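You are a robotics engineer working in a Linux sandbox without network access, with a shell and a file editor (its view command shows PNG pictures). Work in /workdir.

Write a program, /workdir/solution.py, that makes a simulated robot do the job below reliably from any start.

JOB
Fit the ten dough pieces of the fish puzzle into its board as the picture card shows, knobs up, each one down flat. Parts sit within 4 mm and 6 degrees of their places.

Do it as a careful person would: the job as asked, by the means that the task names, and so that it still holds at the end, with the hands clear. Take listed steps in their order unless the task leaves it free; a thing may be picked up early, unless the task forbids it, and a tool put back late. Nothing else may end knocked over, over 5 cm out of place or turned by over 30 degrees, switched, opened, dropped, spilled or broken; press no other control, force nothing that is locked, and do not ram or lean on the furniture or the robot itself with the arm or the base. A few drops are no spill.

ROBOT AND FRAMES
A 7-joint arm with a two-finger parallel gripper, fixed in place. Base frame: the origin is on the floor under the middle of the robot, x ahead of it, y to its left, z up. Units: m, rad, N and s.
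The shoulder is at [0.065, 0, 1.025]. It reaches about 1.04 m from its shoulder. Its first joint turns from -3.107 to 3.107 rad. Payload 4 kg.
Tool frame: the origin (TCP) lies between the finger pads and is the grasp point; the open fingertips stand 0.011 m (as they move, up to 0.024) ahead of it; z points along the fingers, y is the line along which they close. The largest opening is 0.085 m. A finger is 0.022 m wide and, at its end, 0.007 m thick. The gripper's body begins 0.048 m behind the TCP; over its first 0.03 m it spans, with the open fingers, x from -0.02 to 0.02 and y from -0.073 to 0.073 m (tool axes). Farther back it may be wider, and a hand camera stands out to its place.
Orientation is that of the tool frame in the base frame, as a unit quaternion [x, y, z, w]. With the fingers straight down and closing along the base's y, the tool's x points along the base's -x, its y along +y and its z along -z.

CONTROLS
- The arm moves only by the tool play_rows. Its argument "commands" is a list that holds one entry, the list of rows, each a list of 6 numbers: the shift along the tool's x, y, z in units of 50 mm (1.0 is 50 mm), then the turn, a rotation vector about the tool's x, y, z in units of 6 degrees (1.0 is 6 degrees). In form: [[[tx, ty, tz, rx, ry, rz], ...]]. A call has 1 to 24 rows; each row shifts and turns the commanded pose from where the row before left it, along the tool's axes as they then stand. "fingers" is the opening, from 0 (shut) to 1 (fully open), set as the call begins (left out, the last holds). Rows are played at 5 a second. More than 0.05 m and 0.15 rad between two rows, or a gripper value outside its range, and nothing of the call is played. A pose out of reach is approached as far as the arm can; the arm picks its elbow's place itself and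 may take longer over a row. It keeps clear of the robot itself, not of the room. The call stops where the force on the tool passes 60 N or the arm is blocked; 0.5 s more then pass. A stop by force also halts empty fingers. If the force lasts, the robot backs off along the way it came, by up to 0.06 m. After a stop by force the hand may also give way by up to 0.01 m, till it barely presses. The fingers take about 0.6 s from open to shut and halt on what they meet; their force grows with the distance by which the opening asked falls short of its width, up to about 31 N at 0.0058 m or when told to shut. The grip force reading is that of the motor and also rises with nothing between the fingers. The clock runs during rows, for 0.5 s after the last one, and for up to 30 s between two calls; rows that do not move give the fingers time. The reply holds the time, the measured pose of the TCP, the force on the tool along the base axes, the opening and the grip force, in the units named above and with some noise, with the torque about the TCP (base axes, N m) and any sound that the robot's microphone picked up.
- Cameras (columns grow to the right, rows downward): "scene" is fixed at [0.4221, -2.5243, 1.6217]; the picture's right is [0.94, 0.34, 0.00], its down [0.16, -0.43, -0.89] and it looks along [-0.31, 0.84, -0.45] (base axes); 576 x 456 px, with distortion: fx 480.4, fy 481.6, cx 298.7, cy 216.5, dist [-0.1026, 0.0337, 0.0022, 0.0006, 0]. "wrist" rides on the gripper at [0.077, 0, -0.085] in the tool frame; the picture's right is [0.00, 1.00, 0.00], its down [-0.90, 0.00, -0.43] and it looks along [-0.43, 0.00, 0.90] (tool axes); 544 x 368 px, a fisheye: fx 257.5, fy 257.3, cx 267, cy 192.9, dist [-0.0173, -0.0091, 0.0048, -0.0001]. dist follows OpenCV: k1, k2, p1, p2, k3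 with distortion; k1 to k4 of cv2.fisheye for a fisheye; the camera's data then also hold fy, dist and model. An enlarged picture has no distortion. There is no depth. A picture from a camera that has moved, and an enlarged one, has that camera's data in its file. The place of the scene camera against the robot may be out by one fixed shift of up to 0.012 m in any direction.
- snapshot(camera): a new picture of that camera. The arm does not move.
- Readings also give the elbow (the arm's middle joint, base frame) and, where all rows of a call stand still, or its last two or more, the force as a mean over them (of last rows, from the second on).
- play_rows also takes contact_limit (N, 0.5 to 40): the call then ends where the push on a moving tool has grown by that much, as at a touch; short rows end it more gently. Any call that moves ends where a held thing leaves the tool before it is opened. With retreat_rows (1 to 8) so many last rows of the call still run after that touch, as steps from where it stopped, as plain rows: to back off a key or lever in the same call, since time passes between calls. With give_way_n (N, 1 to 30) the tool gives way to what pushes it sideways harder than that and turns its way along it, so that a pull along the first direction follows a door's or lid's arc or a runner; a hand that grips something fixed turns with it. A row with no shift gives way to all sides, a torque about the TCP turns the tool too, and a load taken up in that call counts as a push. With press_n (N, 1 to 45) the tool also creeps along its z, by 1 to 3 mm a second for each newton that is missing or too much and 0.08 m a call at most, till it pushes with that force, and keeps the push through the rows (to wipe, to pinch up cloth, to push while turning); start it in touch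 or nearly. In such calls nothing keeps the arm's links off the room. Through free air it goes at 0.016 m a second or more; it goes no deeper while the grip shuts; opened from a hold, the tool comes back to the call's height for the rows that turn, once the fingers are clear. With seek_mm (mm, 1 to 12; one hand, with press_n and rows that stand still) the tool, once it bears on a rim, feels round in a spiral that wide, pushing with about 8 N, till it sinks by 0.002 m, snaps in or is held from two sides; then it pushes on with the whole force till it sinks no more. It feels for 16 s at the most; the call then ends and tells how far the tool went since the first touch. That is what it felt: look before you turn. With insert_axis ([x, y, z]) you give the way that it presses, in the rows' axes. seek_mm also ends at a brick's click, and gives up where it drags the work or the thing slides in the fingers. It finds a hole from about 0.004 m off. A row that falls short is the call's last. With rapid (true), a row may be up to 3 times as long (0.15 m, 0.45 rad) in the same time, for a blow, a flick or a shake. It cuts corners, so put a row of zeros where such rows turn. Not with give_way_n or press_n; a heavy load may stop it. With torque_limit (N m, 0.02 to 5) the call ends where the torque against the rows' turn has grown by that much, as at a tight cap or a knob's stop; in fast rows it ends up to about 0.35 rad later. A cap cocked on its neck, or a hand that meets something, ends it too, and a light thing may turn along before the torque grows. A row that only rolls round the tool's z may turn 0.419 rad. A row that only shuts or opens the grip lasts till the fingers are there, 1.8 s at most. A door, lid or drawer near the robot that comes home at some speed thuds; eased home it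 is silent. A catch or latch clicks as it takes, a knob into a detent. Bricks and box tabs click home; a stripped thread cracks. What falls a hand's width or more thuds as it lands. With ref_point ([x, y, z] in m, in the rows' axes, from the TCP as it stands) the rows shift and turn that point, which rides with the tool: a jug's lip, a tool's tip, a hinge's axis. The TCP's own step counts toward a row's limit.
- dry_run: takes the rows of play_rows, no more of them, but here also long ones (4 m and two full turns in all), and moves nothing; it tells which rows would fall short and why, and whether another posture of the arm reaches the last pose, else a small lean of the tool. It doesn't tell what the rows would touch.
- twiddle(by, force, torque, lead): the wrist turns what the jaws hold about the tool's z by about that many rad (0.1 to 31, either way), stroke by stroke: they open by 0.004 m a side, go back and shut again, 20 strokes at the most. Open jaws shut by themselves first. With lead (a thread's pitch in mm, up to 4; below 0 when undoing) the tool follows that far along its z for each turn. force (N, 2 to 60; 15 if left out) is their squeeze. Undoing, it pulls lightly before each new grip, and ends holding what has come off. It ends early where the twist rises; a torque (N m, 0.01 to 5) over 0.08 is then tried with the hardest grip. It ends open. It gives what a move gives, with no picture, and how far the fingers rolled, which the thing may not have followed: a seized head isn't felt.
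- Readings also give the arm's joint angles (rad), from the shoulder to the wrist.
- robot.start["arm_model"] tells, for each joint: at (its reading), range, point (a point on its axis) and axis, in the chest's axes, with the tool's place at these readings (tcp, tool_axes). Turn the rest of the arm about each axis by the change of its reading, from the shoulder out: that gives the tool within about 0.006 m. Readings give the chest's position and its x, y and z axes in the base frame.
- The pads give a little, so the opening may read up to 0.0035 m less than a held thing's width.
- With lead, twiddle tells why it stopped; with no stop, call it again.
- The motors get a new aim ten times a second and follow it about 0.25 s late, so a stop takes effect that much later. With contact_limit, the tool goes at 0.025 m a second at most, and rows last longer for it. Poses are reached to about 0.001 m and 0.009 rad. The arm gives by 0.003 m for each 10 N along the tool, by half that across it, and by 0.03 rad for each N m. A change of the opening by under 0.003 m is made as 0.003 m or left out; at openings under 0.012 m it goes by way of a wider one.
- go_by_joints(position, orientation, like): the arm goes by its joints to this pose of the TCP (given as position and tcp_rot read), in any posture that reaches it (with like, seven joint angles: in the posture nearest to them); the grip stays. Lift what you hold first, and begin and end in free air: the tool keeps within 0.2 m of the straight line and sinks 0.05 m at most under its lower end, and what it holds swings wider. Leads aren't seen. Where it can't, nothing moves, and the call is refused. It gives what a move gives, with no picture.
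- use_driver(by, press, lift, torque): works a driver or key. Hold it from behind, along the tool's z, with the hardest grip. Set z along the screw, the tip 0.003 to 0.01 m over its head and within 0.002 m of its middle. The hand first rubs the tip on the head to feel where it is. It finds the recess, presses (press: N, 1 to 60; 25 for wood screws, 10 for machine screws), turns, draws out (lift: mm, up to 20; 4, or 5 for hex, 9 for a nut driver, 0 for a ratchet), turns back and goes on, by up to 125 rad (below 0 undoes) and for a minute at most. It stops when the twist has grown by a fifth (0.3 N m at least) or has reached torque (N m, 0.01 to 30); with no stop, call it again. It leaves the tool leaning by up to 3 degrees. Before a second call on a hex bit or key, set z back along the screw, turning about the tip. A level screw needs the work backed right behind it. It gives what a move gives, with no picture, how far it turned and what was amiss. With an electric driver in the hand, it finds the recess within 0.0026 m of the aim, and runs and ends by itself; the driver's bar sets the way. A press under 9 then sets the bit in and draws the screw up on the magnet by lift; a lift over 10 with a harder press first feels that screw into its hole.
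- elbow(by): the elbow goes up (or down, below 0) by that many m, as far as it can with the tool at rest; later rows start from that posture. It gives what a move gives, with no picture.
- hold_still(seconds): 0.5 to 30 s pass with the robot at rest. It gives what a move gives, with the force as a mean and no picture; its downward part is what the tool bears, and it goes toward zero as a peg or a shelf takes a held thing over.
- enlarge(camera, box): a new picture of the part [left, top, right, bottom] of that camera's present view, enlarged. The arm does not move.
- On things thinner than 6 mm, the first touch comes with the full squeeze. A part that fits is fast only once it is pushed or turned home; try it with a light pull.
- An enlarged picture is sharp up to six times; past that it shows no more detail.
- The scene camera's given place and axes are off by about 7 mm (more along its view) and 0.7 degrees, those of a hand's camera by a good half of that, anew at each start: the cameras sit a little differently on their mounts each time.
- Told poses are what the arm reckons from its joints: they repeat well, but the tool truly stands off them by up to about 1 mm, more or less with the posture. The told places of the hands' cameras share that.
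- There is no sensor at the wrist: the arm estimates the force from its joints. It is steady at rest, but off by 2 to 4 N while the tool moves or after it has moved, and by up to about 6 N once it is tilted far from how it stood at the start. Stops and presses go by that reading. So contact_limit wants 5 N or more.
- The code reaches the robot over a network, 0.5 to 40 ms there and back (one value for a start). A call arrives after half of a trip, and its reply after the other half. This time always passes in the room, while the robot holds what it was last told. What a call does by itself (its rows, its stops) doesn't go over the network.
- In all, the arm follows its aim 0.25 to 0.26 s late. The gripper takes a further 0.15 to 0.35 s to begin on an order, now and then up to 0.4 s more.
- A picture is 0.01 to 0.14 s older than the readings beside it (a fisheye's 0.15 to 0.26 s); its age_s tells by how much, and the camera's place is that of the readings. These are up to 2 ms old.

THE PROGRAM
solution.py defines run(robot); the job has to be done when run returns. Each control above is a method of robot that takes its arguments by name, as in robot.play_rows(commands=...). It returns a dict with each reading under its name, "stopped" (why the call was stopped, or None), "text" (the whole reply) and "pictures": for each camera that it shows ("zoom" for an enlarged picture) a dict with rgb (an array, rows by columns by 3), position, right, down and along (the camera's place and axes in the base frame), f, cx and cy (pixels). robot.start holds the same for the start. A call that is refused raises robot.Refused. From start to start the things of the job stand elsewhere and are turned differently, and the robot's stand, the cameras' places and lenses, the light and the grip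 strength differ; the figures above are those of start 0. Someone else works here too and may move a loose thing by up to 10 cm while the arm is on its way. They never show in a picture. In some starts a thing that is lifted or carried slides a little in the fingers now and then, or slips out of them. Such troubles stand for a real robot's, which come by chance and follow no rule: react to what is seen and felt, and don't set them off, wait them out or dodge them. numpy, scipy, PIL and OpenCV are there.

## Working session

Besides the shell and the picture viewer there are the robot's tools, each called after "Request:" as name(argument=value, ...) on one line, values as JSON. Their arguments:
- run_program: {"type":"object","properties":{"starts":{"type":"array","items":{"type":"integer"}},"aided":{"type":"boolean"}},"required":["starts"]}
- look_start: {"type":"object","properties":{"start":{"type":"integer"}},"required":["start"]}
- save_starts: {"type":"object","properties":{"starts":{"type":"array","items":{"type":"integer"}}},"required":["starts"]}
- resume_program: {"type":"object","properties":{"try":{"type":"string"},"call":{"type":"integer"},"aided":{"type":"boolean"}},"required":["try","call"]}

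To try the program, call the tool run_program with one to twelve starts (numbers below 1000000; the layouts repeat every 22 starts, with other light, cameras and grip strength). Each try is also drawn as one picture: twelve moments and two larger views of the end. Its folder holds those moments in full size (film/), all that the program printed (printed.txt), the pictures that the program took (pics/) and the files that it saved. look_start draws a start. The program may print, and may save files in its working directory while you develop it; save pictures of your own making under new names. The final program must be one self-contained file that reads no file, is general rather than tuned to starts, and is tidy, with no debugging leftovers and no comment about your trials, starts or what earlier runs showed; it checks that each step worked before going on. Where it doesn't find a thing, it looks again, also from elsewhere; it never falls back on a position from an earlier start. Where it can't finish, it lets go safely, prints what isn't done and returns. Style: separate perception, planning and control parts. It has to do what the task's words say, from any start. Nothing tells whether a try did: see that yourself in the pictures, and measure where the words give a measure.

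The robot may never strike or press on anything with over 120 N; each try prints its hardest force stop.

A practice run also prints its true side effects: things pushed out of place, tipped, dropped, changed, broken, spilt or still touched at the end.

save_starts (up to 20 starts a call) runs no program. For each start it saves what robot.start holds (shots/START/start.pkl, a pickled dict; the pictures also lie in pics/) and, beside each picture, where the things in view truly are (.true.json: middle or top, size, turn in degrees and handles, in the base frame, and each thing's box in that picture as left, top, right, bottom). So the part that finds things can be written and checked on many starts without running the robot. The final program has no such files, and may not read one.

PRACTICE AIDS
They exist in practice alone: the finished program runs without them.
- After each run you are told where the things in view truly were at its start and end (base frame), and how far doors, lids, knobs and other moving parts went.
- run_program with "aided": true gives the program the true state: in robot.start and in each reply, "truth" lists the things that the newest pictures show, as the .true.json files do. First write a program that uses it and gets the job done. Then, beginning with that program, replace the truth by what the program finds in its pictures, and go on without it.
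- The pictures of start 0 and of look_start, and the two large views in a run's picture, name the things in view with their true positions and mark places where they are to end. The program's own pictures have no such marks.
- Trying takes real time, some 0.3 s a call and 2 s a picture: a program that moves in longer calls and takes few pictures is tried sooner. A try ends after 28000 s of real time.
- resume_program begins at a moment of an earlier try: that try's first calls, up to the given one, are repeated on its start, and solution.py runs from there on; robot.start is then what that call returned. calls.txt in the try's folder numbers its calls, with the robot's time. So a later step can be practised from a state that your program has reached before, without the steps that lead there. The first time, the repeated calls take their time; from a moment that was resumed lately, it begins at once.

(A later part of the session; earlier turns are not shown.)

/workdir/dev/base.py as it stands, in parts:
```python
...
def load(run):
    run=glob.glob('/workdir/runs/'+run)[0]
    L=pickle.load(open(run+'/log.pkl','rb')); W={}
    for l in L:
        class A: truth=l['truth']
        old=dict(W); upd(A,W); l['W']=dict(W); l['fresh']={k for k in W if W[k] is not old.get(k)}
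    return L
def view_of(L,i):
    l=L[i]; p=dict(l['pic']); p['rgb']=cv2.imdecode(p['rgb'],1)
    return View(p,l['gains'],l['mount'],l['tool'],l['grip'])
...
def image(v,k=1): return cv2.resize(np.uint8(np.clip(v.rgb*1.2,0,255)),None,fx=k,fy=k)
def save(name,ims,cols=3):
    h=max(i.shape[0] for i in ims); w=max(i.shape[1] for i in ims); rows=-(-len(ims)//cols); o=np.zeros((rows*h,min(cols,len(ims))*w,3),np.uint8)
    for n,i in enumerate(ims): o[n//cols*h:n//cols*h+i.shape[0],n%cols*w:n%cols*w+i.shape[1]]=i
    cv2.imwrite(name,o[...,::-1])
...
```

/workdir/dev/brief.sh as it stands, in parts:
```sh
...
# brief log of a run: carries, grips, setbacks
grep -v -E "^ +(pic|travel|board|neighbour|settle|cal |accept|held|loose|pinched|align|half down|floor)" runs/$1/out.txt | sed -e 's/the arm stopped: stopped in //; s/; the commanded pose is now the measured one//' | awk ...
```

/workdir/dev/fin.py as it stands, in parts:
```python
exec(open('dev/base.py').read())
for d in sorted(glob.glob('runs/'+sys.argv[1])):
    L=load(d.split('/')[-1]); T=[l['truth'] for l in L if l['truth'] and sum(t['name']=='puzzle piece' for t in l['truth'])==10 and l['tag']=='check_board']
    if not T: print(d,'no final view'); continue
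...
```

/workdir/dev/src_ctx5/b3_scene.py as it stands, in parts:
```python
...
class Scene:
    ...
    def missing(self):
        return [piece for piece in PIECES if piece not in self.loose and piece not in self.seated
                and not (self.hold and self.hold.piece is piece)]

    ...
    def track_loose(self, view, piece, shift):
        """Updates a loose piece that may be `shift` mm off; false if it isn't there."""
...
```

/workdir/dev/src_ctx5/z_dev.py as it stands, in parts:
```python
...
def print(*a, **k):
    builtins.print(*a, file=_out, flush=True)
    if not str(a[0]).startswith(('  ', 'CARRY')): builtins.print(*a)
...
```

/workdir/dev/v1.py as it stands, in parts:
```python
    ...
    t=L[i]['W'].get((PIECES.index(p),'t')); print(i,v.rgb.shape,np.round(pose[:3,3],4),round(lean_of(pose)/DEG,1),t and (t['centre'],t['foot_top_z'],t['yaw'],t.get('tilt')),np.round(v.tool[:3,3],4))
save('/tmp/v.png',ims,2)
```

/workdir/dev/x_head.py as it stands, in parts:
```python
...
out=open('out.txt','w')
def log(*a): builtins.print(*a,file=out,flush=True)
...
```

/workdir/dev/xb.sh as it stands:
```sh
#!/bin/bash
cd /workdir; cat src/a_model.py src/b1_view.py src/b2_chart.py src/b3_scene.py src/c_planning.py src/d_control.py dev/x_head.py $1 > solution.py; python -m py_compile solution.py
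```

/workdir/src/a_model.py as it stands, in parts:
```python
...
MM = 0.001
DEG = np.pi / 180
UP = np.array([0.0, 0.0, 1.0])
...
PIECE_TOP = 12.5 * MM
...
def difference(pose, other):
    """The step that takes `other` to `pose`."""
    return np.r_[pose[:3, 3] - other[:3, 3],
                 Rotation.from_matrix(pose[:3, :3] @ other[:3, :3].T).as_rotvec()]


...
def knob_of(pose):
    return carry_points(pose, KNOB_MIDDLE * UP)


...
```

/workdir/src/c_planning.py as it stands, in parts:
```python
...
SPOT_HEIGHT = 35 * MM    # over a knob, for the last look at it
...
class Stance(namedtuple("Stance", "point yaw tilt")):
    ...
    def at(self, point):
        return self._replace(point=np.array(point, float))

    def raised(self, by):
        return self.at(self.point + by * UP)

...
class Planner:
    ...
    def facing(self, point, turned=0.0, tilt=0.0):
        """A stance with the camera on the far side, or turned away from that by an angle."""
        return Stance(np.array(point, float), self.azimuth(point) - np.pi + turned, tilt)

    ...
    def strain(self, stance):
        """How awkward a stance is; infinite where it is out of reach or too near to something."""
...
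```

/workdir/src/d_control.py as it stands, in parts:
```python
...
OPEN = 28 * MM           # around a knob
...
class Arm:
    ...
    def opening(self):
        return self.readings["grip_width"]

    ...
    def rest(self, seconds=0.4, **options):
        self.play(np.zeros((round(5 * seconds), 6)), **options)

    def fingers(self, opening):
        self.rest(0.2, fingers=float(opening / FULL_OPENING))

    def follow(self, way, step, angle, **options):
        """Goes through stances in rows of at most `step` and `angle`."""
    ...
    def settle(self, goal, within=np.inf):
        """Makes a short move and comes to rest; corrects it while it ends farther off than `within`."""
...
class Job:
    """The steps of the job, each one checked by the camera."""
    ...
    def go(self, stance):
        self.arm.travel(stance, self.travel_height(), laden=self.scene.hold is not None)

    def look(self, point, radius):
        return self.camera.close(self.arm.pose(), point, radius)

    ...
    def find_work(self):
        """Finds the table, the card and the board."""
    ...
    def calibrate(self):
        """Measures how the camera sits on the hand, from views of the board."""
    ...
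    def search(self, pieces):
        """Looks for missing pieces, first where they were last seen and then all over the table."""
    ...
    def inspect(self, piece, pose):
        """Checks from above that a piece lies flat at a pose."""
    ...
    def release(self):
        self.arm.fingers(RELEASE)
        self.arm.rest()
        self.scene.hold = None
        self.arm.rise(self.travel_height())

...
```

```bash
cd /workdir; grep -E "^(CARRY|The|While|Set|Not)|^ +(steady|STOP|UNFOLD|ROUTE)" runs/041_start13/out.txt | sed -e 's/; the commanded pose is now the measured one//; s/the held thing left the tool/LEFT/; s/the arm stopped in //' | awk '{ if ($1=="CARRY") printf "\n%s %s c%s t%s %s", $3,($4 ~ /^[a-z]/ ? $4 : ""),$(NF-4),$(NF-3),substr($(NF-2),1,1); else if ($1=="steady") printf " %s", $3; else if ($1=="STOP") printf " STOP[%.1f %s z%s]", $2*1000,$3,$NF; else { sub(/^The [a-z ]*: /,""); printf " | %s", $0} }' | cut -c1-170
```

```text
top fin c0.2 t24 F 3.4
lower front c0.4 t16 F 3.9
belly fin c0.6 t16 F 4.1 | FORCED DROP.
belly fin c5.1 t16 T STOP[11.1 0.1 z0.7927]] | row 2: LEFT.
belly fin c5.1 t16 T 3.4
belly fin c0.6 t8 F 2.4 | it catches on an edge.
lower tail c0.8 t16 F 2.5
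rear  c1.0 t16 F 3.3 STOP[11.7 2.7 z0.8328]] | row 21: LEFT.
belly fin c1.1 t0 F STOP[11.7 2.0 z0.7734]] | row 5: LEFT.
belly fin c1.1 t0 F STOP[11.1 0.1 z0.7729]] | row 1: LEFT.
belly fin c1.1 t0 F 3.1
upper front c1.2 t24 F 3.4
upper middle c1.3 t32 F STOP[14.7 2.3 z0.7749]] | row 6: LEFT.
upper middle c1.3 t32 F STOP[12.3 3.6 z0.7753]] | row 2: LEFT.
upper middle c1.3 t32 F STOP[17.7 2.0 z0.7756]] | row 3: LEFT.
upper middle c1.4 t32 F STOP[19.2 0.1 z0.7754]] | row 1: LEFT.
upper middle c1.4 t32 F 2.4 | FORCED DROP.
lower middle c2.1 t16 F STOP[16.8 2.8 z0.7752]] | row 10: LEFT.
lower middle c2.0 t16 F 1.8 | the grip is too weak.
lower middle c1.9 t16 F 2.7 | it has slid in the fingers.
lower middle c0.5 t8 F STOP[20.1 1.2 z0.7747]] | row 8: LEFT.
lower middle c0.9 t8 F | it is not where it was.
lower middle c0.9 t8 F 3.8 STOP[9.3 0.0 z0.8303]] | row 5: LEFT.
lower middle c0.8 t16 F STOP[12.3 2.3 z0.7754]] | row 13: LEFT.
lower middle c0.9 t8 F 4.5 STOP[8.4 0.0 z0.8317]] | row 5: LEFT.
lower middle c1.0 t8 F 4.4 STOP[9.9 2.3 z0.7994]] | the arm LEFT.
lower middle c1.6 t0 F 10.5 | it is not between the fingers.
lower middle c1.6 t16 F 3.6 STOP[9.9 2.4 z0.8007]] | the arm LEFT.
lower middle c1.6 t0 F 4.2 STOP[8.7 4.0 z0.7992]] | the arm LEFT.
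rear  c2.3 t16 F 2.9 STOP[12.0 3.2 z0.799]] | the arm LEFT.
rear  c2.9 t8 F 3.9 STOP[12.0 2.3 z0.7979]] | the arm LEFT.
rear  c2.8 t8 F STOP[11.1 1.6 z0.7744]] | row 6: LEFT.
rear  c2.8 t8 F 13.5 | it has slid in the fingers.
rear  c3.1 t8 F 2.8 STOP[11.1 2.0 z0.7974]] | the arm LEFT.
rear  c3.1 t8 F 2.3 | it has slid in the fingers.
rear  c3.9 t16 F 3.4 STOP[9.9 3.5 z0.7989]] | the arm LEFT.
rear  c4.5 t8 F 2.7 STOP[10.8 2.4 z0.7969]] | the arm LEFT.
rear  c4.9 t8 F 2.5 STOP[11.1 2.4 z0.7969]] | the arm LEFT.
rear  c3.9 t24 F 3.0 STOP[11.1 0.1 z0.8319]] | row 5: LEFT.
rear  c3.7 t24 F 2.9 | it has slid in the fingers.
upper tail c5.6 t16 T | it is not where it was.
upper tail c5.7 t16 T 3.6
upper tail c0.4 t24 F STOP[11.7 1.3 z0.7759]] | row 6: LEFT.
upper tail c0.4 t24 F 2.8
head  c7.5 t32 T 3.4
head  c1.9 t16 F 3.3
belly fin c5.1 t16 T 3.3 | it is not between the fingers.
belly fin c5.1 t16 T 1.5 | the grip is too weak.
belly fin c5.1 t16 T 3.1 | it is not between the fingers.
belly fin c5.1 t16 T 4.6 | it is not between the fingers.
belly fin c5.1 t16 T 2.2 | it is not between the fingers. | Not in place: orange upper middle, pink lower middle, green rear, red belly fin.
```

View /workdir/runs/041_start13/film.png

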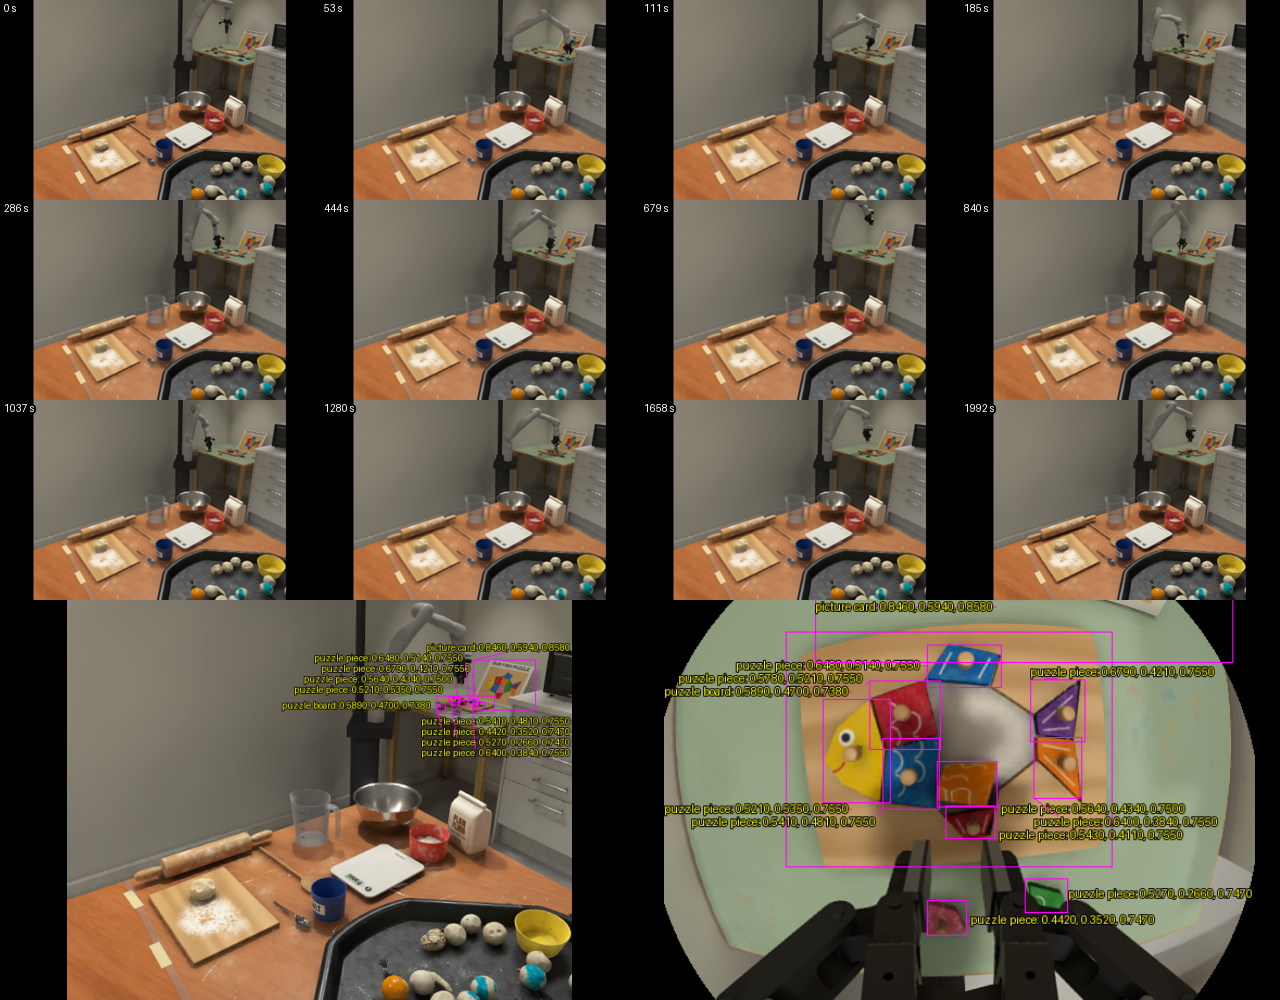

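```bash
cd /workdir && awk '/FORCED DROP/{n++} n==2' runs/041_start13/out.txt | grep -v travel | head -24 | cut -c1-190; python - <<'E'
exec(open('dev/base.py').read())
L=load('041_start13')
import re
txt=open('runs/041_start13/out.txt').read(); k=txt.index('orange upper middle: FORCED'); ids=[int(x) for x in re.findall(r'pic (\d+) ',txt[k:])[:12]]
for i in ids[:1]+[len(L)-1]:
    for t in L[i]['truth']:
        if t['name']=='puzzle piece' and abs(t['centre'][0]-0.564)<0.012 and abs(t['centre'][1]-0.434)<.012: print(i,{k:v for k,v in t.items() if k!='box'})
ex=[i for i in ids if L[i]['tag']=='examine'][:2]
save('/tmp/v.png',[image(view_of(L,i)) for i in [ids[0]-1]+ex],3)
E
```

```text
The orange upper middle: FORCED DROP.
  pic 92 spot call 542 t 610.4
  pic 93 examine call 546 t 613.4
   board [ 0.13  0.24  0.05 -0.03  0.08  0.02] 0.88 237
  pic 94 examine call 551 t 618.8
   accept [('orange upper middle', 150, 0.48, 0.56), ('orange upper middle', -88, 0.35, 0.39), ('orange upper middle', 153, 0.35, 0.37)]
  pic 95 spot call 556 t 630.5
  pic 96 examine call 560 t 634.8
   board [-0.07 -0.2  -0.17 -0.01 -0.09  0.02] 0.82 199
  pic 97 examine call 565 t 643.5
   accept [('orange upper middle', 150, 0.42, 0.48), ('orange upper middle', -13, 0.37, 0.48), ('orange upper middle', -108, 0.36, 0.46)]
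  pic 98 spot call 570 t 655.5
  pic 99 spot call 574 t 659.2
  pic 100 spot call 578 t 662.6
  pic 101 spot call 582 t 667.2
  pic 102 spot call 587 t 675.4
  pic 103 spot call 591 t 680.6
CARRY pink lower middle 2.1 16 False t 680.6
  pic 104 pick call 596 t 689.6
   loose [ 0.65 -0.41  0.   -0.   -0.    0.69  0.  ] 0.92 102+0
   settle [ 0.21 -0.31  0.  ]
   pinch 11.05 0.0129 3.7
   STOP 0.0168 2.8 [-1.1, 0.9, 2.6] [0.5038, 0.224, 0.7752]
The pink lower middle: the arm stopped in row 10: the held thing left the tool; the commanded pose is now the measured one.
92 {'name': 'puzzle piece', 'centre': [0.572, 0.433, 0.75], 'size': [0.056, 0.062, 0.034], 'yaw': 46.0, 'tilt': 126, 'foot_top_z': [0.711, 0.79]}
311 {'name': 'puzzle piece', 'centre': [0.564, 0.434, 0.75], 'size': [0.056, 0.062, 0.034], 'yaw': 16.0, 'tilt': 126, 'foot_top_z': [0.711, 0.79]}
```

View /tmp/v.png

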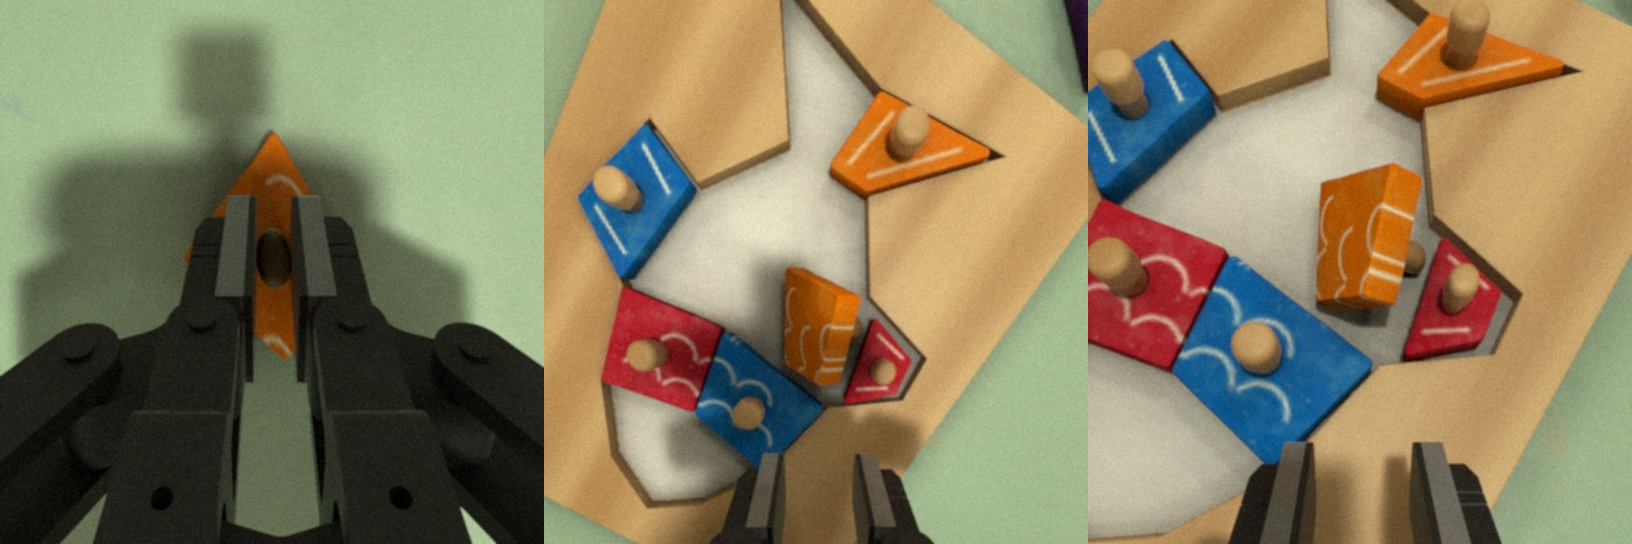

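```bash
cd /workdir && for s in 13 14 15 16; do grep -E "^CARRY|^ +(pinch|steady|STOP) " runs/041_start$s/out.txt | awk '{ if ($1=="CARRY") { printf "\n%s%s:", substr($2,1,2), substr($3,1,1); p=0 } else if ($1=="pinch") {printf " %s %.1f/%s", $2,$3*1000,$4; p=1} else if ($1=="steady") {printf ">%.1f/%s", $2*1000,$3; p=2} else if (p<2) printf " *%.1f/%s", $2*1000, $3 }' | paste -sd'|' | cut -c1-1700; echo; done
```

```text
|blt: 11.05 12.3/4.8>12.0/3.4|bll: 11.05 12.0/5.2>12.0/3.9|reb: 11.05 12.0/5.0>12.0/4.1|reb: 11.05 8.4/42.2 *11.1/0.1|reb: 7.94 8.4/4.2>8.4/3.4|reb: 8.53 9.3/4.7>8.7/2.4|orl: 11.05 12.9/4.5>12.0/2.5|grr: 11.05 12.9/6.7>12.0/3.3|reb: 11.05 12.9/3.8 *11.7/2.0|reb: 11.05 9.3/0.1 *11.1/0.1|reb: 9.48 10.5/4.6>9.9/3.1|reu: 11.05 12.3/5.5>12.0/3.4|oru: 11.05 12.9/4.1 *14.7/2.3|oru: 10.96 10.5/16.5 *12.3/3.6|oru: 10.53 9.6/33.0 *17.7/2.0|oru: *19.2/0.1|oru: 8.2 9.3/4.2>8.7/2.4|pil: 11.05 12.9/3.7 *16.8/2.8|pil: 9.04 9.6/3.5>9.3/1.8|pil: 7.95 9.6/4.2>8.7/2.7|pil: 10.18 12.0/3.7 *20.1/1.2|pil:|pil: 9.61 11.1/6.7>10.5/3.8|pil: 9.82 11.7/4.9 *12.3/2.3|pil: 9.16 10.8/6.1>9.9/4.5|pil: 9.01 10.8/5.7>9.9/4.4|pil: 8.36 7.5/11.7>7.5/10.5|pil: 9.09 10.8/5.1>10.5/3.6|pil: 8.39 9.3/5.9>8.7/4.2|grr: 11.05 12.9/6.0>12.0/2.9|grr: 11.05 12.9/6.8>12.0/3.9|grr: 11.05 12.9/4.2 *11.1/1.6|grr: 9.74 11.1/3.5>9.3/13.5|grr: 10.42 11.7/4.5>11.1/2.8|grr: 9.86 11.1/3.7>10.8/2.3|grr: 9.63 10.5/4.8>10.5/3.4|grr: 9.86 10.8/3.7>10.8/2.7|grr: 10.39 11.7/4.5>11.1/2.5|grr: 11.05 12.9/5.9>12.0/3.0|grr: 11.05 12.9/5.9>12.0/2.9|puu:|puu: 11.05 12.3/5.8>12.0/3.6|puu: 11.05 12.3/2.8 *11.7/1.3|puu: 10.49 11.7/4.5>11.1/2.8|yeh: 11.05 12.3/4.8>12.0/3.4|yeh: 11.05 12.3/6.6>12.0/3.3|reb: 8.22 8.7/4.8>8.4/3.3|reb: 8.12 9.3/2.6>8.7/1.5|reb: 7.61 9.3/4.1>8.7/3.1|reb: 7.67 8.4/4.5>8.4/4.6|reb: 7.67 9.3/4.0>8.7/2.2

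|yeh: 11.05 12.8/5.4>12.0/2.5|reb: 11.05 13.2/4.5>12.4/3.0|puu: 11.05 12.8/4.2>12.4/2.4|puu: 11.05 12.8/3.1>12.4/2.3|puu: 11.05 13.2/4.2>12.4/2.3|oru: 11.05 12.8/3.4>12.4/2.0|reu: 11.05 13.2/3.8>12.4/2.3|grr: 11.05 13.2/3.8>12.4/1.9|grr: 10.5 12.8/5.9>12.0/3.5|grr: 10.5 13.2/6.2>12.0/2.8|grr: 10.5 13.2/5.7>12.0/3.3|blt: 11.05 12.8/5.0>12.0/3.2|bll: 11.05 12.8/4.8>12.0/3.0|bll: 11.05 13.2/4.0>12.4/2.5|bll: 11.05 12.8/4.1>12.4/2.1|orl: 11.05 12.8/3.8>12.4/2.7|pil: 11.05 13.2/3.9>12.4/2.5|pil: 11.05 13.2/4.5>12.4/2.4|pil: 11.05 13.2/3.4>12.4/2.1

|yeh:|pil: 11.05 12.8/4.7>12.5/2.6|orl: 11.05 12.8/4.2>12.5/2.4|oru: 11.05 13.1/3.9>12.5/2.9|oru: 11.05 12.8/4.4>12.5/3.0|reu: 11.05 12.8/4.6>12.5/2.4|bll: 11.05 12.8/4.3>12.5/2.7|bll: 11.05 12.8/4.9>12.5/2.9|grr: 11.05 13.1/4.3>12.5/2.4|grr: 11.05 12.8/5.2>12.5/2.7|grr: 11.05 13.1/4.6>12.5/2.9|yeh: 11.05 12.8/5.2>12.0/3.7|reb: 11.05 12.8/3.9>12.5/3.6|reb: 11.05 12.8/3.5>12.5/2.6|reb: 11.05 12.8/4.7>12.5/2.1|puu: 11.05 12.8/4.6>12.0/2.9|blt: 11.05 12.8/4.2>12.5/2.2|blt: 11.05 12.8/5.0>12.0/2.6|blt: 11.05 12.8/4.4>12.5/2.8

|blt: 11.05 12.5/5.8>12.0/3.3|puu: 11.05 12.0/5.4>11.6/4.4|grr: 11.05 12.7/5.4>12.5/2.6|grr: 11.05 12.7/6.7>12.0/3.5|yeh: 11.05 12.7/7.3>12.0/3.9|bll: 11.05 12.5/8.6 *17.6/2.3|bll: 11.05 12.5/4.6>12.0/2.7|reb: 11.05 12.5/5.1>12.0/3.5|reb: 11.05 11.6/6.3>11.6/4.9|grr: 11.05 12.7/6.8>12.0/3.6|grr: 11.05 12.7/5.9>12.0/3.2|pil: 11.05 12.7/6.4>12.0/3.5|pil: 11.05 12.5/5.7>12.0/3.7|pil: 11.05 12.7/6.4>12.0/3.6|pil: 11.05 12.7/7.6>11.6/4.5|grr:|oru: 11.05 12.7/4.6>12.5/3.1|grr: 11.05 12.7/6.6>12.0/3.7|grr: *14.4/2.8|grr: 10.37 9.9/35.2 *10.8/0.0|grr: 8.78 8.4/13.3>8.0/12.4|grr: 11.05 12.7/5.2>12.0/2.6|orl: 11.05 12.5/5.2>12.0/3.8|reu: 11.05 12.0/7.2>11.6/4.9|reu: 11.05 12.7/5.0 *12.7/2.5|reu: 9.0 9.9/4.3>9.7/3.1|reu: 10.48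 11.6/4.2>11.2/2.2
```

```bash
cd /workdir && cat > dev/e23.py <<'E'
def run(robot):
    J=Job(robot); A=J.arm; pl=J.planner; S=J.scene
    J.find_work(); J.calibrate(); J.search(S.missing())
    R=lambda:'%.1f/%.1f f%s'%(A.opening()*1e3,A.readings['grip_force'],np.round(A.readings['force'],0))
    for n,p in enumerate(list(S.loose)):
        pose=S.loose[p]; tilt=(0,16,30)[n%3]*DEG; ask=(11.0,11.6,10.5)[n//3%3]*MM
        a=min((pl.facing(knob_of(pose),t*DEG,tilt) for t in (0,60,-60)),key=pl.strain)
        if pl.strain(a)>6: continue
        try:
            J.go(a.raised(SPOT_HEIGHT)); A.fingers(OPEN)
            S.track_loose(J.look(pose[:3,3]+PIECE_TOP*UP,0.07),p,3); pose=S.loose[p]; a=a.at(knob_of(pose))
            S.pinched[p]=a.pose()[:3,1]@pose[:3,:3]
            A.settle(a.raised(20*MM),0.5*MM); A.fingers(ask); A.rest(2); s=[R()]
            for h in (14,11,8,4,0):
                A.follow([a.raised(h*MM)],1*MM,2*DEG); s.append(R())
            A.rest(3); s.append(R())
            v=J.look(pose[:3,3]+PIECE_TOP*UP,0.065); cv2.imwrite('w%d.png'%n,np.uint8(np.clip(v.rgb[...,::-1],0,255)))
            A.follow([a.raised(0.02)],5*MM,2*DEG); s.append(R()); A.settle(a.raised(.5*MM))
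        except Setback as e: s.append(str(e)[:70]+R())
        log(p.name,round(tilt/DEG),ask*1e3,' | '.join(s))
        try: J.release(); J.inspect(p,pose)
        except Setback as e: log(e)
        if p in S.loose: log('    moved',np.round(difference(S.loose[p],pose)*K,1),'shape',np.round(np.linalg.eigvalsh(S.shapes[p][:3,:3]),3))
E
dev/xb.sh dev/e23.py
```

```text
(no output)
```

Request:
run_program(starts=[13], aided=true)

```text
start 13: the program ran to its end; ended at 373 s after 300 calls; force stops 0; side effects: none; picture: runs/042_start13/film.png
truly, at the start (base frame, m): puzzle board middle [0.589, 0.47, 0.738], turned -43.0 degrees; puzzle piece middle [0.852, 0.279, 0.747], turned 132.0 degrees; puzzle piece middle [0.38, 0.405, 0.747], turned 163.0 degrees; puzzle piece middle [0.666, 0.132, 0.747], turned -113.0 degrees; puzzle piece middle [0.456, 0.729, 0.747], turned 34.0 degrees; puzzle piece middle [0.501, 0.223, 0.747], turned 132.0 degrees; puzzle piece middle [0.375, 0.627, 0.747], turned 48.0 degrees; puzzle piece middle [0.691, 0.28, 0.747], turned 115.0 degrees; puzzle piece middle [0.266, 0.473, 0.747], turned -94.0 degrees; puzzle piece middle [0.756, 0.208, 0.747], turned -29.0 degrees; puzzle piece middle [0.338, 0.536, 0.747], turned -178.0 degrees
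truly, at the end (base frame, m): puzzle board middle [0.589, 0.47, 0.738], turned -43.0 degrees; puzzle piece middle [0.852, 0.279, 0.747], turned 132.0 degrees; puzzle piece middle [0.382, 0.406, 0.746], turned 164.0 degrees; puzzle piece middle [0.665, 0.133, 0.747], turned -112.0 degrees; puzzle piece middle [0.457, 0.731, 0.747], turned 34.0 degrees; puzzle piece middle [0.501, 0.221, 0.747], turned 134.0 degrees; puzzle piece middle [0.377, 0.698, 0.747], turned 48.0 degrees; puzzle piece middle [0.69, 0.28, 0.745], turned 116.0 degrees; puzzle piece middle [0.267, 0.471, 0.745], turned -92.0 degrees; puzzle piece middle [0.764, 0.213, 0.746], turned -27.0 degrees; puzzle piece middle [0.337, 0.537, 0.747], turned -177.0 degrees; picture card middle [0.846, 0.594, 0.858], turned -46.0 degrees
```

```bash
cd /workdir && cat runs/042_start13/out.txt | sed 's/\.\]/]/g; s/\. / /g; s/  */ /g' | cut -c1-260
```

```text
red upper front 16 11.0 10.8/0.0 f[ 1 -0 1] | 10.8/0.0 f[1 1 1] | 10.8/0.3 f[-1 1 3] | 11.1/0.7 f[1 1 5] | 11.7/2.0 f[-1 0 9] | 11.7/1.8 f[ 1 1 14] | 12.0/2.9 f[-0 1 11] | 10.8/0.1 f[0 1 1]
 moved [ 1.3 0.8 0 -0 0 0.2] shape [0.991 1 1 ]
red belly fin 30 11.0 11.1/0.2 f[ 0 -0 -1] | 11.1/0.1 f[ 1 1 -1] | 11.1/0.2 f[ 1 2 -1] | 12.0/2.9 f[2 2 3] | 12.0/2.6 f[-0 2 1] | 12.0/4.0 f[-1 2 1] | 12.0/2.9 f[-1 2 1] | 12.0/3.0 f[-1 1 0]
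 moved [-0.1 1.4 -0 0 0 1 ] shape [1 1 1.005]
blue lower front 0 11.6 12.0/0.1 f[1 1 0] | 12.0/0.0 f[-1 1 2] | 12.0/0.3 f[-1 1 3] | 12.3/2.9 f[-0 1 2] | 12.3/2.6 f[0 0 4] | 12.3/1.8 f[-1 0 3] | 12.3/1.3 f[-1 0 3] | 12.3/2.1 f[-0 1 0]
 moved [-1 0.1 0 -0 -0 -0.1] shape [0.982 1 1 ]
blue top fin 16 11.6 12.0/0.1 f[0 2 0] | 12.0/0.1 f[0 0 2] | 12.0/0.0 f[ 0 -0 2] | 1.5/0.9 f[ 3 -2 4] | 11.7/0.1 f[ 0 -2 7] | 12.0/0.3 f[ 0 1 10] | 12.0/0.0 f[ 0 1 10] | 11.7/0.1 f[ 1 -0 0]
 moved [ 7.1 4.8 -0 0 0 1 ] shape [0.97 1 1 ]
orange upper middle 30 11.6 11.1/0.1 f[1 1 1] | 11.1/0.1 f[ 0 -1 0] | 11.7/1.1 f[0 0 2] | 12.0/2.6 f[0 1 3] | 12.0/3.2 f[0 1 3] | 12.0/2.9 f[-0 2 3] | 12.0/2.7 f[0 2 3] | 12.0/3.0 f[ 1 -0 -0]
 moved [ 1 2.3 -0 -0 -0 0.3] shape [0.995 1 1 ]
orange lower tail 0 10.5 10.8/0.0 f[ 0 -0 1] | 10.8/0.0 f[0 0 1] | 11.1/0.7 f[0 1 3] | 11.1/1.1 f[0 1 6] | 11.7/2.2 f[ 2 1 11] | 11.1/2.0 f[ 0 2 15] | 11.7/2.6 f[-0 1 14] | 10.5/0.1 f[-0 0 -0]
 moved [ 1.1 -2.3 0 0 0 0.8] shape [0.976 1 1 ]
pink lower middle 16 10.5 10.8/0.1 f[0 0 3] | 10.8/0.0 f[ 0 -1 2] | 10.8/0.2 f[ 1 -0 4] | 11.1/0.4 f[ 1 -0 5] | 11.7/2.7 f[3 0 9] | 12.0/3.6 f[0 2 7] | the arm stopped in row 5: the held thing left the tool; the commanded 12.3/2.6 f[0 0 4]
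 moved [-0.7 -1.6 -0 0 -0 0.7] shape [0.991 1 1 ]
green rear 30 10.5 10.5/0.1 f[0 1 2] | 10.5/0.1 f[0 2 0] | 10.5/0.0 f[-1 1 -1] | 10.5/0.1 f[-1 2 -0] | 10.5/0.1 f[-1 3 -1] | 10.5/0.0 f[-1 2 1] | 10.5/0.1 f[-1 2 1] | 10.5/0.1 f[-0 1 -0]
 moved [ 1.8 71.2 0 0 0 0.1] shape [0.986 1 1 ]
purple upper tail 0 11.0 10.5/0.2 f[-2 1 1] | 10.5/0.1 f[1 0 2] | 10.8/0.4 f[0 0 3] | 10.8/0.7 f[ 0 -0 4] | 11.1/1.9 f[-0 -1 8] | 11.7/2.7 f[-2 -1 13] | 11.7/2.3 f[ 1 -0 12] | 10.5/0.0 f[ 1 -1 -0]
 moved [-1.8 -0 0 0 0 0.2] shape [0.978 1 1 ]
```

```bash
cd /workdir && for r in 023_start0 024_start0 025_start0 026_start0 027_start0 028_start0 029_start0 030_start0 031_start0 032_start0 033_start0; do echo "== $r $(wc -l < runs/$r/out.txt)"; head -2 runs/$r/out.txt | cut -c1-200; done
```

```text
== 023_start0 0
== 024_start0 2870
   travel 1 [-0.1  0.8 -0.7  0.1  0.4  0. ] sag 0.001 [1.368, 0.209, 0.346, 1.482, -0.119, 1.065, 0.106]
  pic 0 find_work call 5 t 6.8
== 025_start0 27
9.63 9.5 0 0 1.2/11.9/12.2 5.3/10.9/5.6 5.3/10.9/5.0 | 0.04 -0.24 0.4 -0.02 -0.05 0.16
11.15 10.9 0 1 1.1/12.3/4.9 5.3/11.5/2.3 5.3/11.5/2.3 | 0.14 -0.24 -0.1 0.09 -0.03 0.17
== 026_start0 41
10.44 0.6 0 0 1.3/11.9/8.7 1.4/12.9/5.0 5.4/11.9/2.8 | -0.36 0.26 0.1 0.03 -0.16 -0.07
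10.70 0.2 0 1 1.3/11.9/6.9 0.8/11.5/5.8 5.3/11.5/5.0 | -0.16 0.36 -0.4 -0.15 0.16 0.04
== 027_start0 41
10.41 0.5 0 0 1.2/12.3/10.1 0.6/11.5/7.1 4.6/11.2/6.0 | 0.14 -0.24 -0.2 -0.02 -0.05 0.16
10.63 0.1 0 1 1.1/12.3/11.6 1.4/13.3/3.6 4.5/12.9/1.7 | -0.46 -0.54 -0.0 -0.02 -0.05 0.16
== 028_start0 32
11.11 10.9 0 0 1.1/12.9/8.1 4.5/11.5/4.5 | 10.85>10.9 11.41>11.5 11.13>10.9 11.27>11.5 11.20>11.5
11.04 10.5 0 1 1.1/12.9/7.7 4.5/11.5/4.3 | 10.85>10.5 11.41>11.5 11.13>11.5 10.99>10.5 11.06>10.5
== 029_start0 1
['stopped', 'text', 'every row is in reach', 'truth', 'pictures'] every row is in reach
== 030_start0 15
0 {'by': -0.1, 'force': 3, 'lead': -0.5} 5.1/12.9/0.1 t: 19.4 | position: [0.7039, 0.2004, 0.7726] | tcp_rot: [0.98, 0.201, 0.0, 0.002] | force: [-2.0, -0.9, 0.2] | mean force: [-2.16, -0.68, 0.19] | 
     1.5/12.9/0.0 [ 0.1  0.2  0.2 -0.2 -0.   5.8]
== 031_start0 35
0 {'by': -0.1, 'force': 3, 'lead': -0.5} 5.1/12.9/0.1 s rolled: -0.105 | strokes: 1
     1.5/12.9/0.0 [-0.   0.1  0.   0.  -0.2  5.5]
== 032_start0 21
10.57 0 0 1.1/12.3/11.2 4.5/10.9/0.9S 4.5/10.5/1.6
11.00 1 0 1.1/12.3/6.6 4.7/11.9/3.2 4.5/11.9/2.4
== 033_start0 42
air 14.6 10.6:14.7>10.9 10.8:14.7>10.9 11.0:14.7>10.9 11.2:14.7>11.5 11.4:14.7>11.5 11.6:14.7>11.5 11.8:14.7>11.5
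air 15.5 10.6:15.7>10.9 10.8:15.7>10.9 11.0:15.7>10.9 11.2:15.7>10.9 11.4:15.7>11.5 11.6:15.7>11.5 11.8:15.7>11.5
```

```bash
cd /workdir && ls && ls dev src && wc -l src/* && cat dev/build.sh && cat dev/edit.py
```

```text
__pycache__
dev
pics
runs
shots
solution.py
src
start0
dev:
armlib.py
ba_board.py
ba_piece.py
base.py
board.pkl
brief.sh
build.sh
cal0.pkl
card.py
centres.npy
col.py
col2.py
drop.py
e10.py
e11.py
e12.py
e13.py
e14.py
e15.py
e16.py
e17.py
e18.py
e19.py
e2.py
e20.py
e21.py
e22.py
e23.py
e3.py
e4.py
e5.py
e6.py
e7.py
e8.py
e9.py
edit.py
film.py
fin.py
find.sh
grips.sh
layout.py
layouts.pkl
lib.py
mklay.py
mont.py
over.py
pairs0.pkl
pairs1.pkl
pieces.pkl
room.py
routes0.pkl
routes1.pkl
show.py
src_ctx5
t1.py
t10.py
t11.py
t12.py
t13.py
t14.py
t15.py
t2.py
t3.py
t4.py
t5.py
t6.py
t7.py
t8.py
t9.py
v1.py
vis.py
x_head.py
xb.sh

src:
a_model.py
b1_view.py
b2_chart.py
b3_scene.py
c_planning.py
d_control.py
z_dev.py
  251 src/a_model.py
  298 src/b1_view.py
  117 src/b2_chart.py
  255 src/b3_scene.py
  340 src/c_planning.py
  474 src/d_control.py
   34 src/z_dev.py
 1769 total
#!/bin/bash
cd /workdir
if [ "$1" = final ]; then
  cat src/a_model.py src/b1_view.py src/b2_chart.py src/b3_scene.py src/c_planning.py src/d_control.py | grep -v '#D$' > solution.py
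else
  cat src/a_model.py src/b1_view.py src/b2_chart.py src/b3_scene.py src/c_planning.py src/d_control.py src/z_dev.py > solution.py
fi
python -m py_compile solution.py && wc -l solution.py
def sub(path, old, new):
    path='/workdir/src/'+path; s=open(path).read()
    assert s.count(old)==1, (s.count(old), path, old[:70])
    open(path,'w').write(s.replace(old,new))
def between(path, a, b, new):
    path='/workdir/src/'+path; s=open(path).read()
    assert s.count(a)==1, (s.count(a), a); i=s.index(a); j=s.index(b,i+1)
    open(path,'w').write(s[:i]+new+s[j:])
A,B1,B2,B3,C,D='a_model.py','b1_view.py','b2_chart.py','b3_scene.py','c_planning.py','d_control.py'
```

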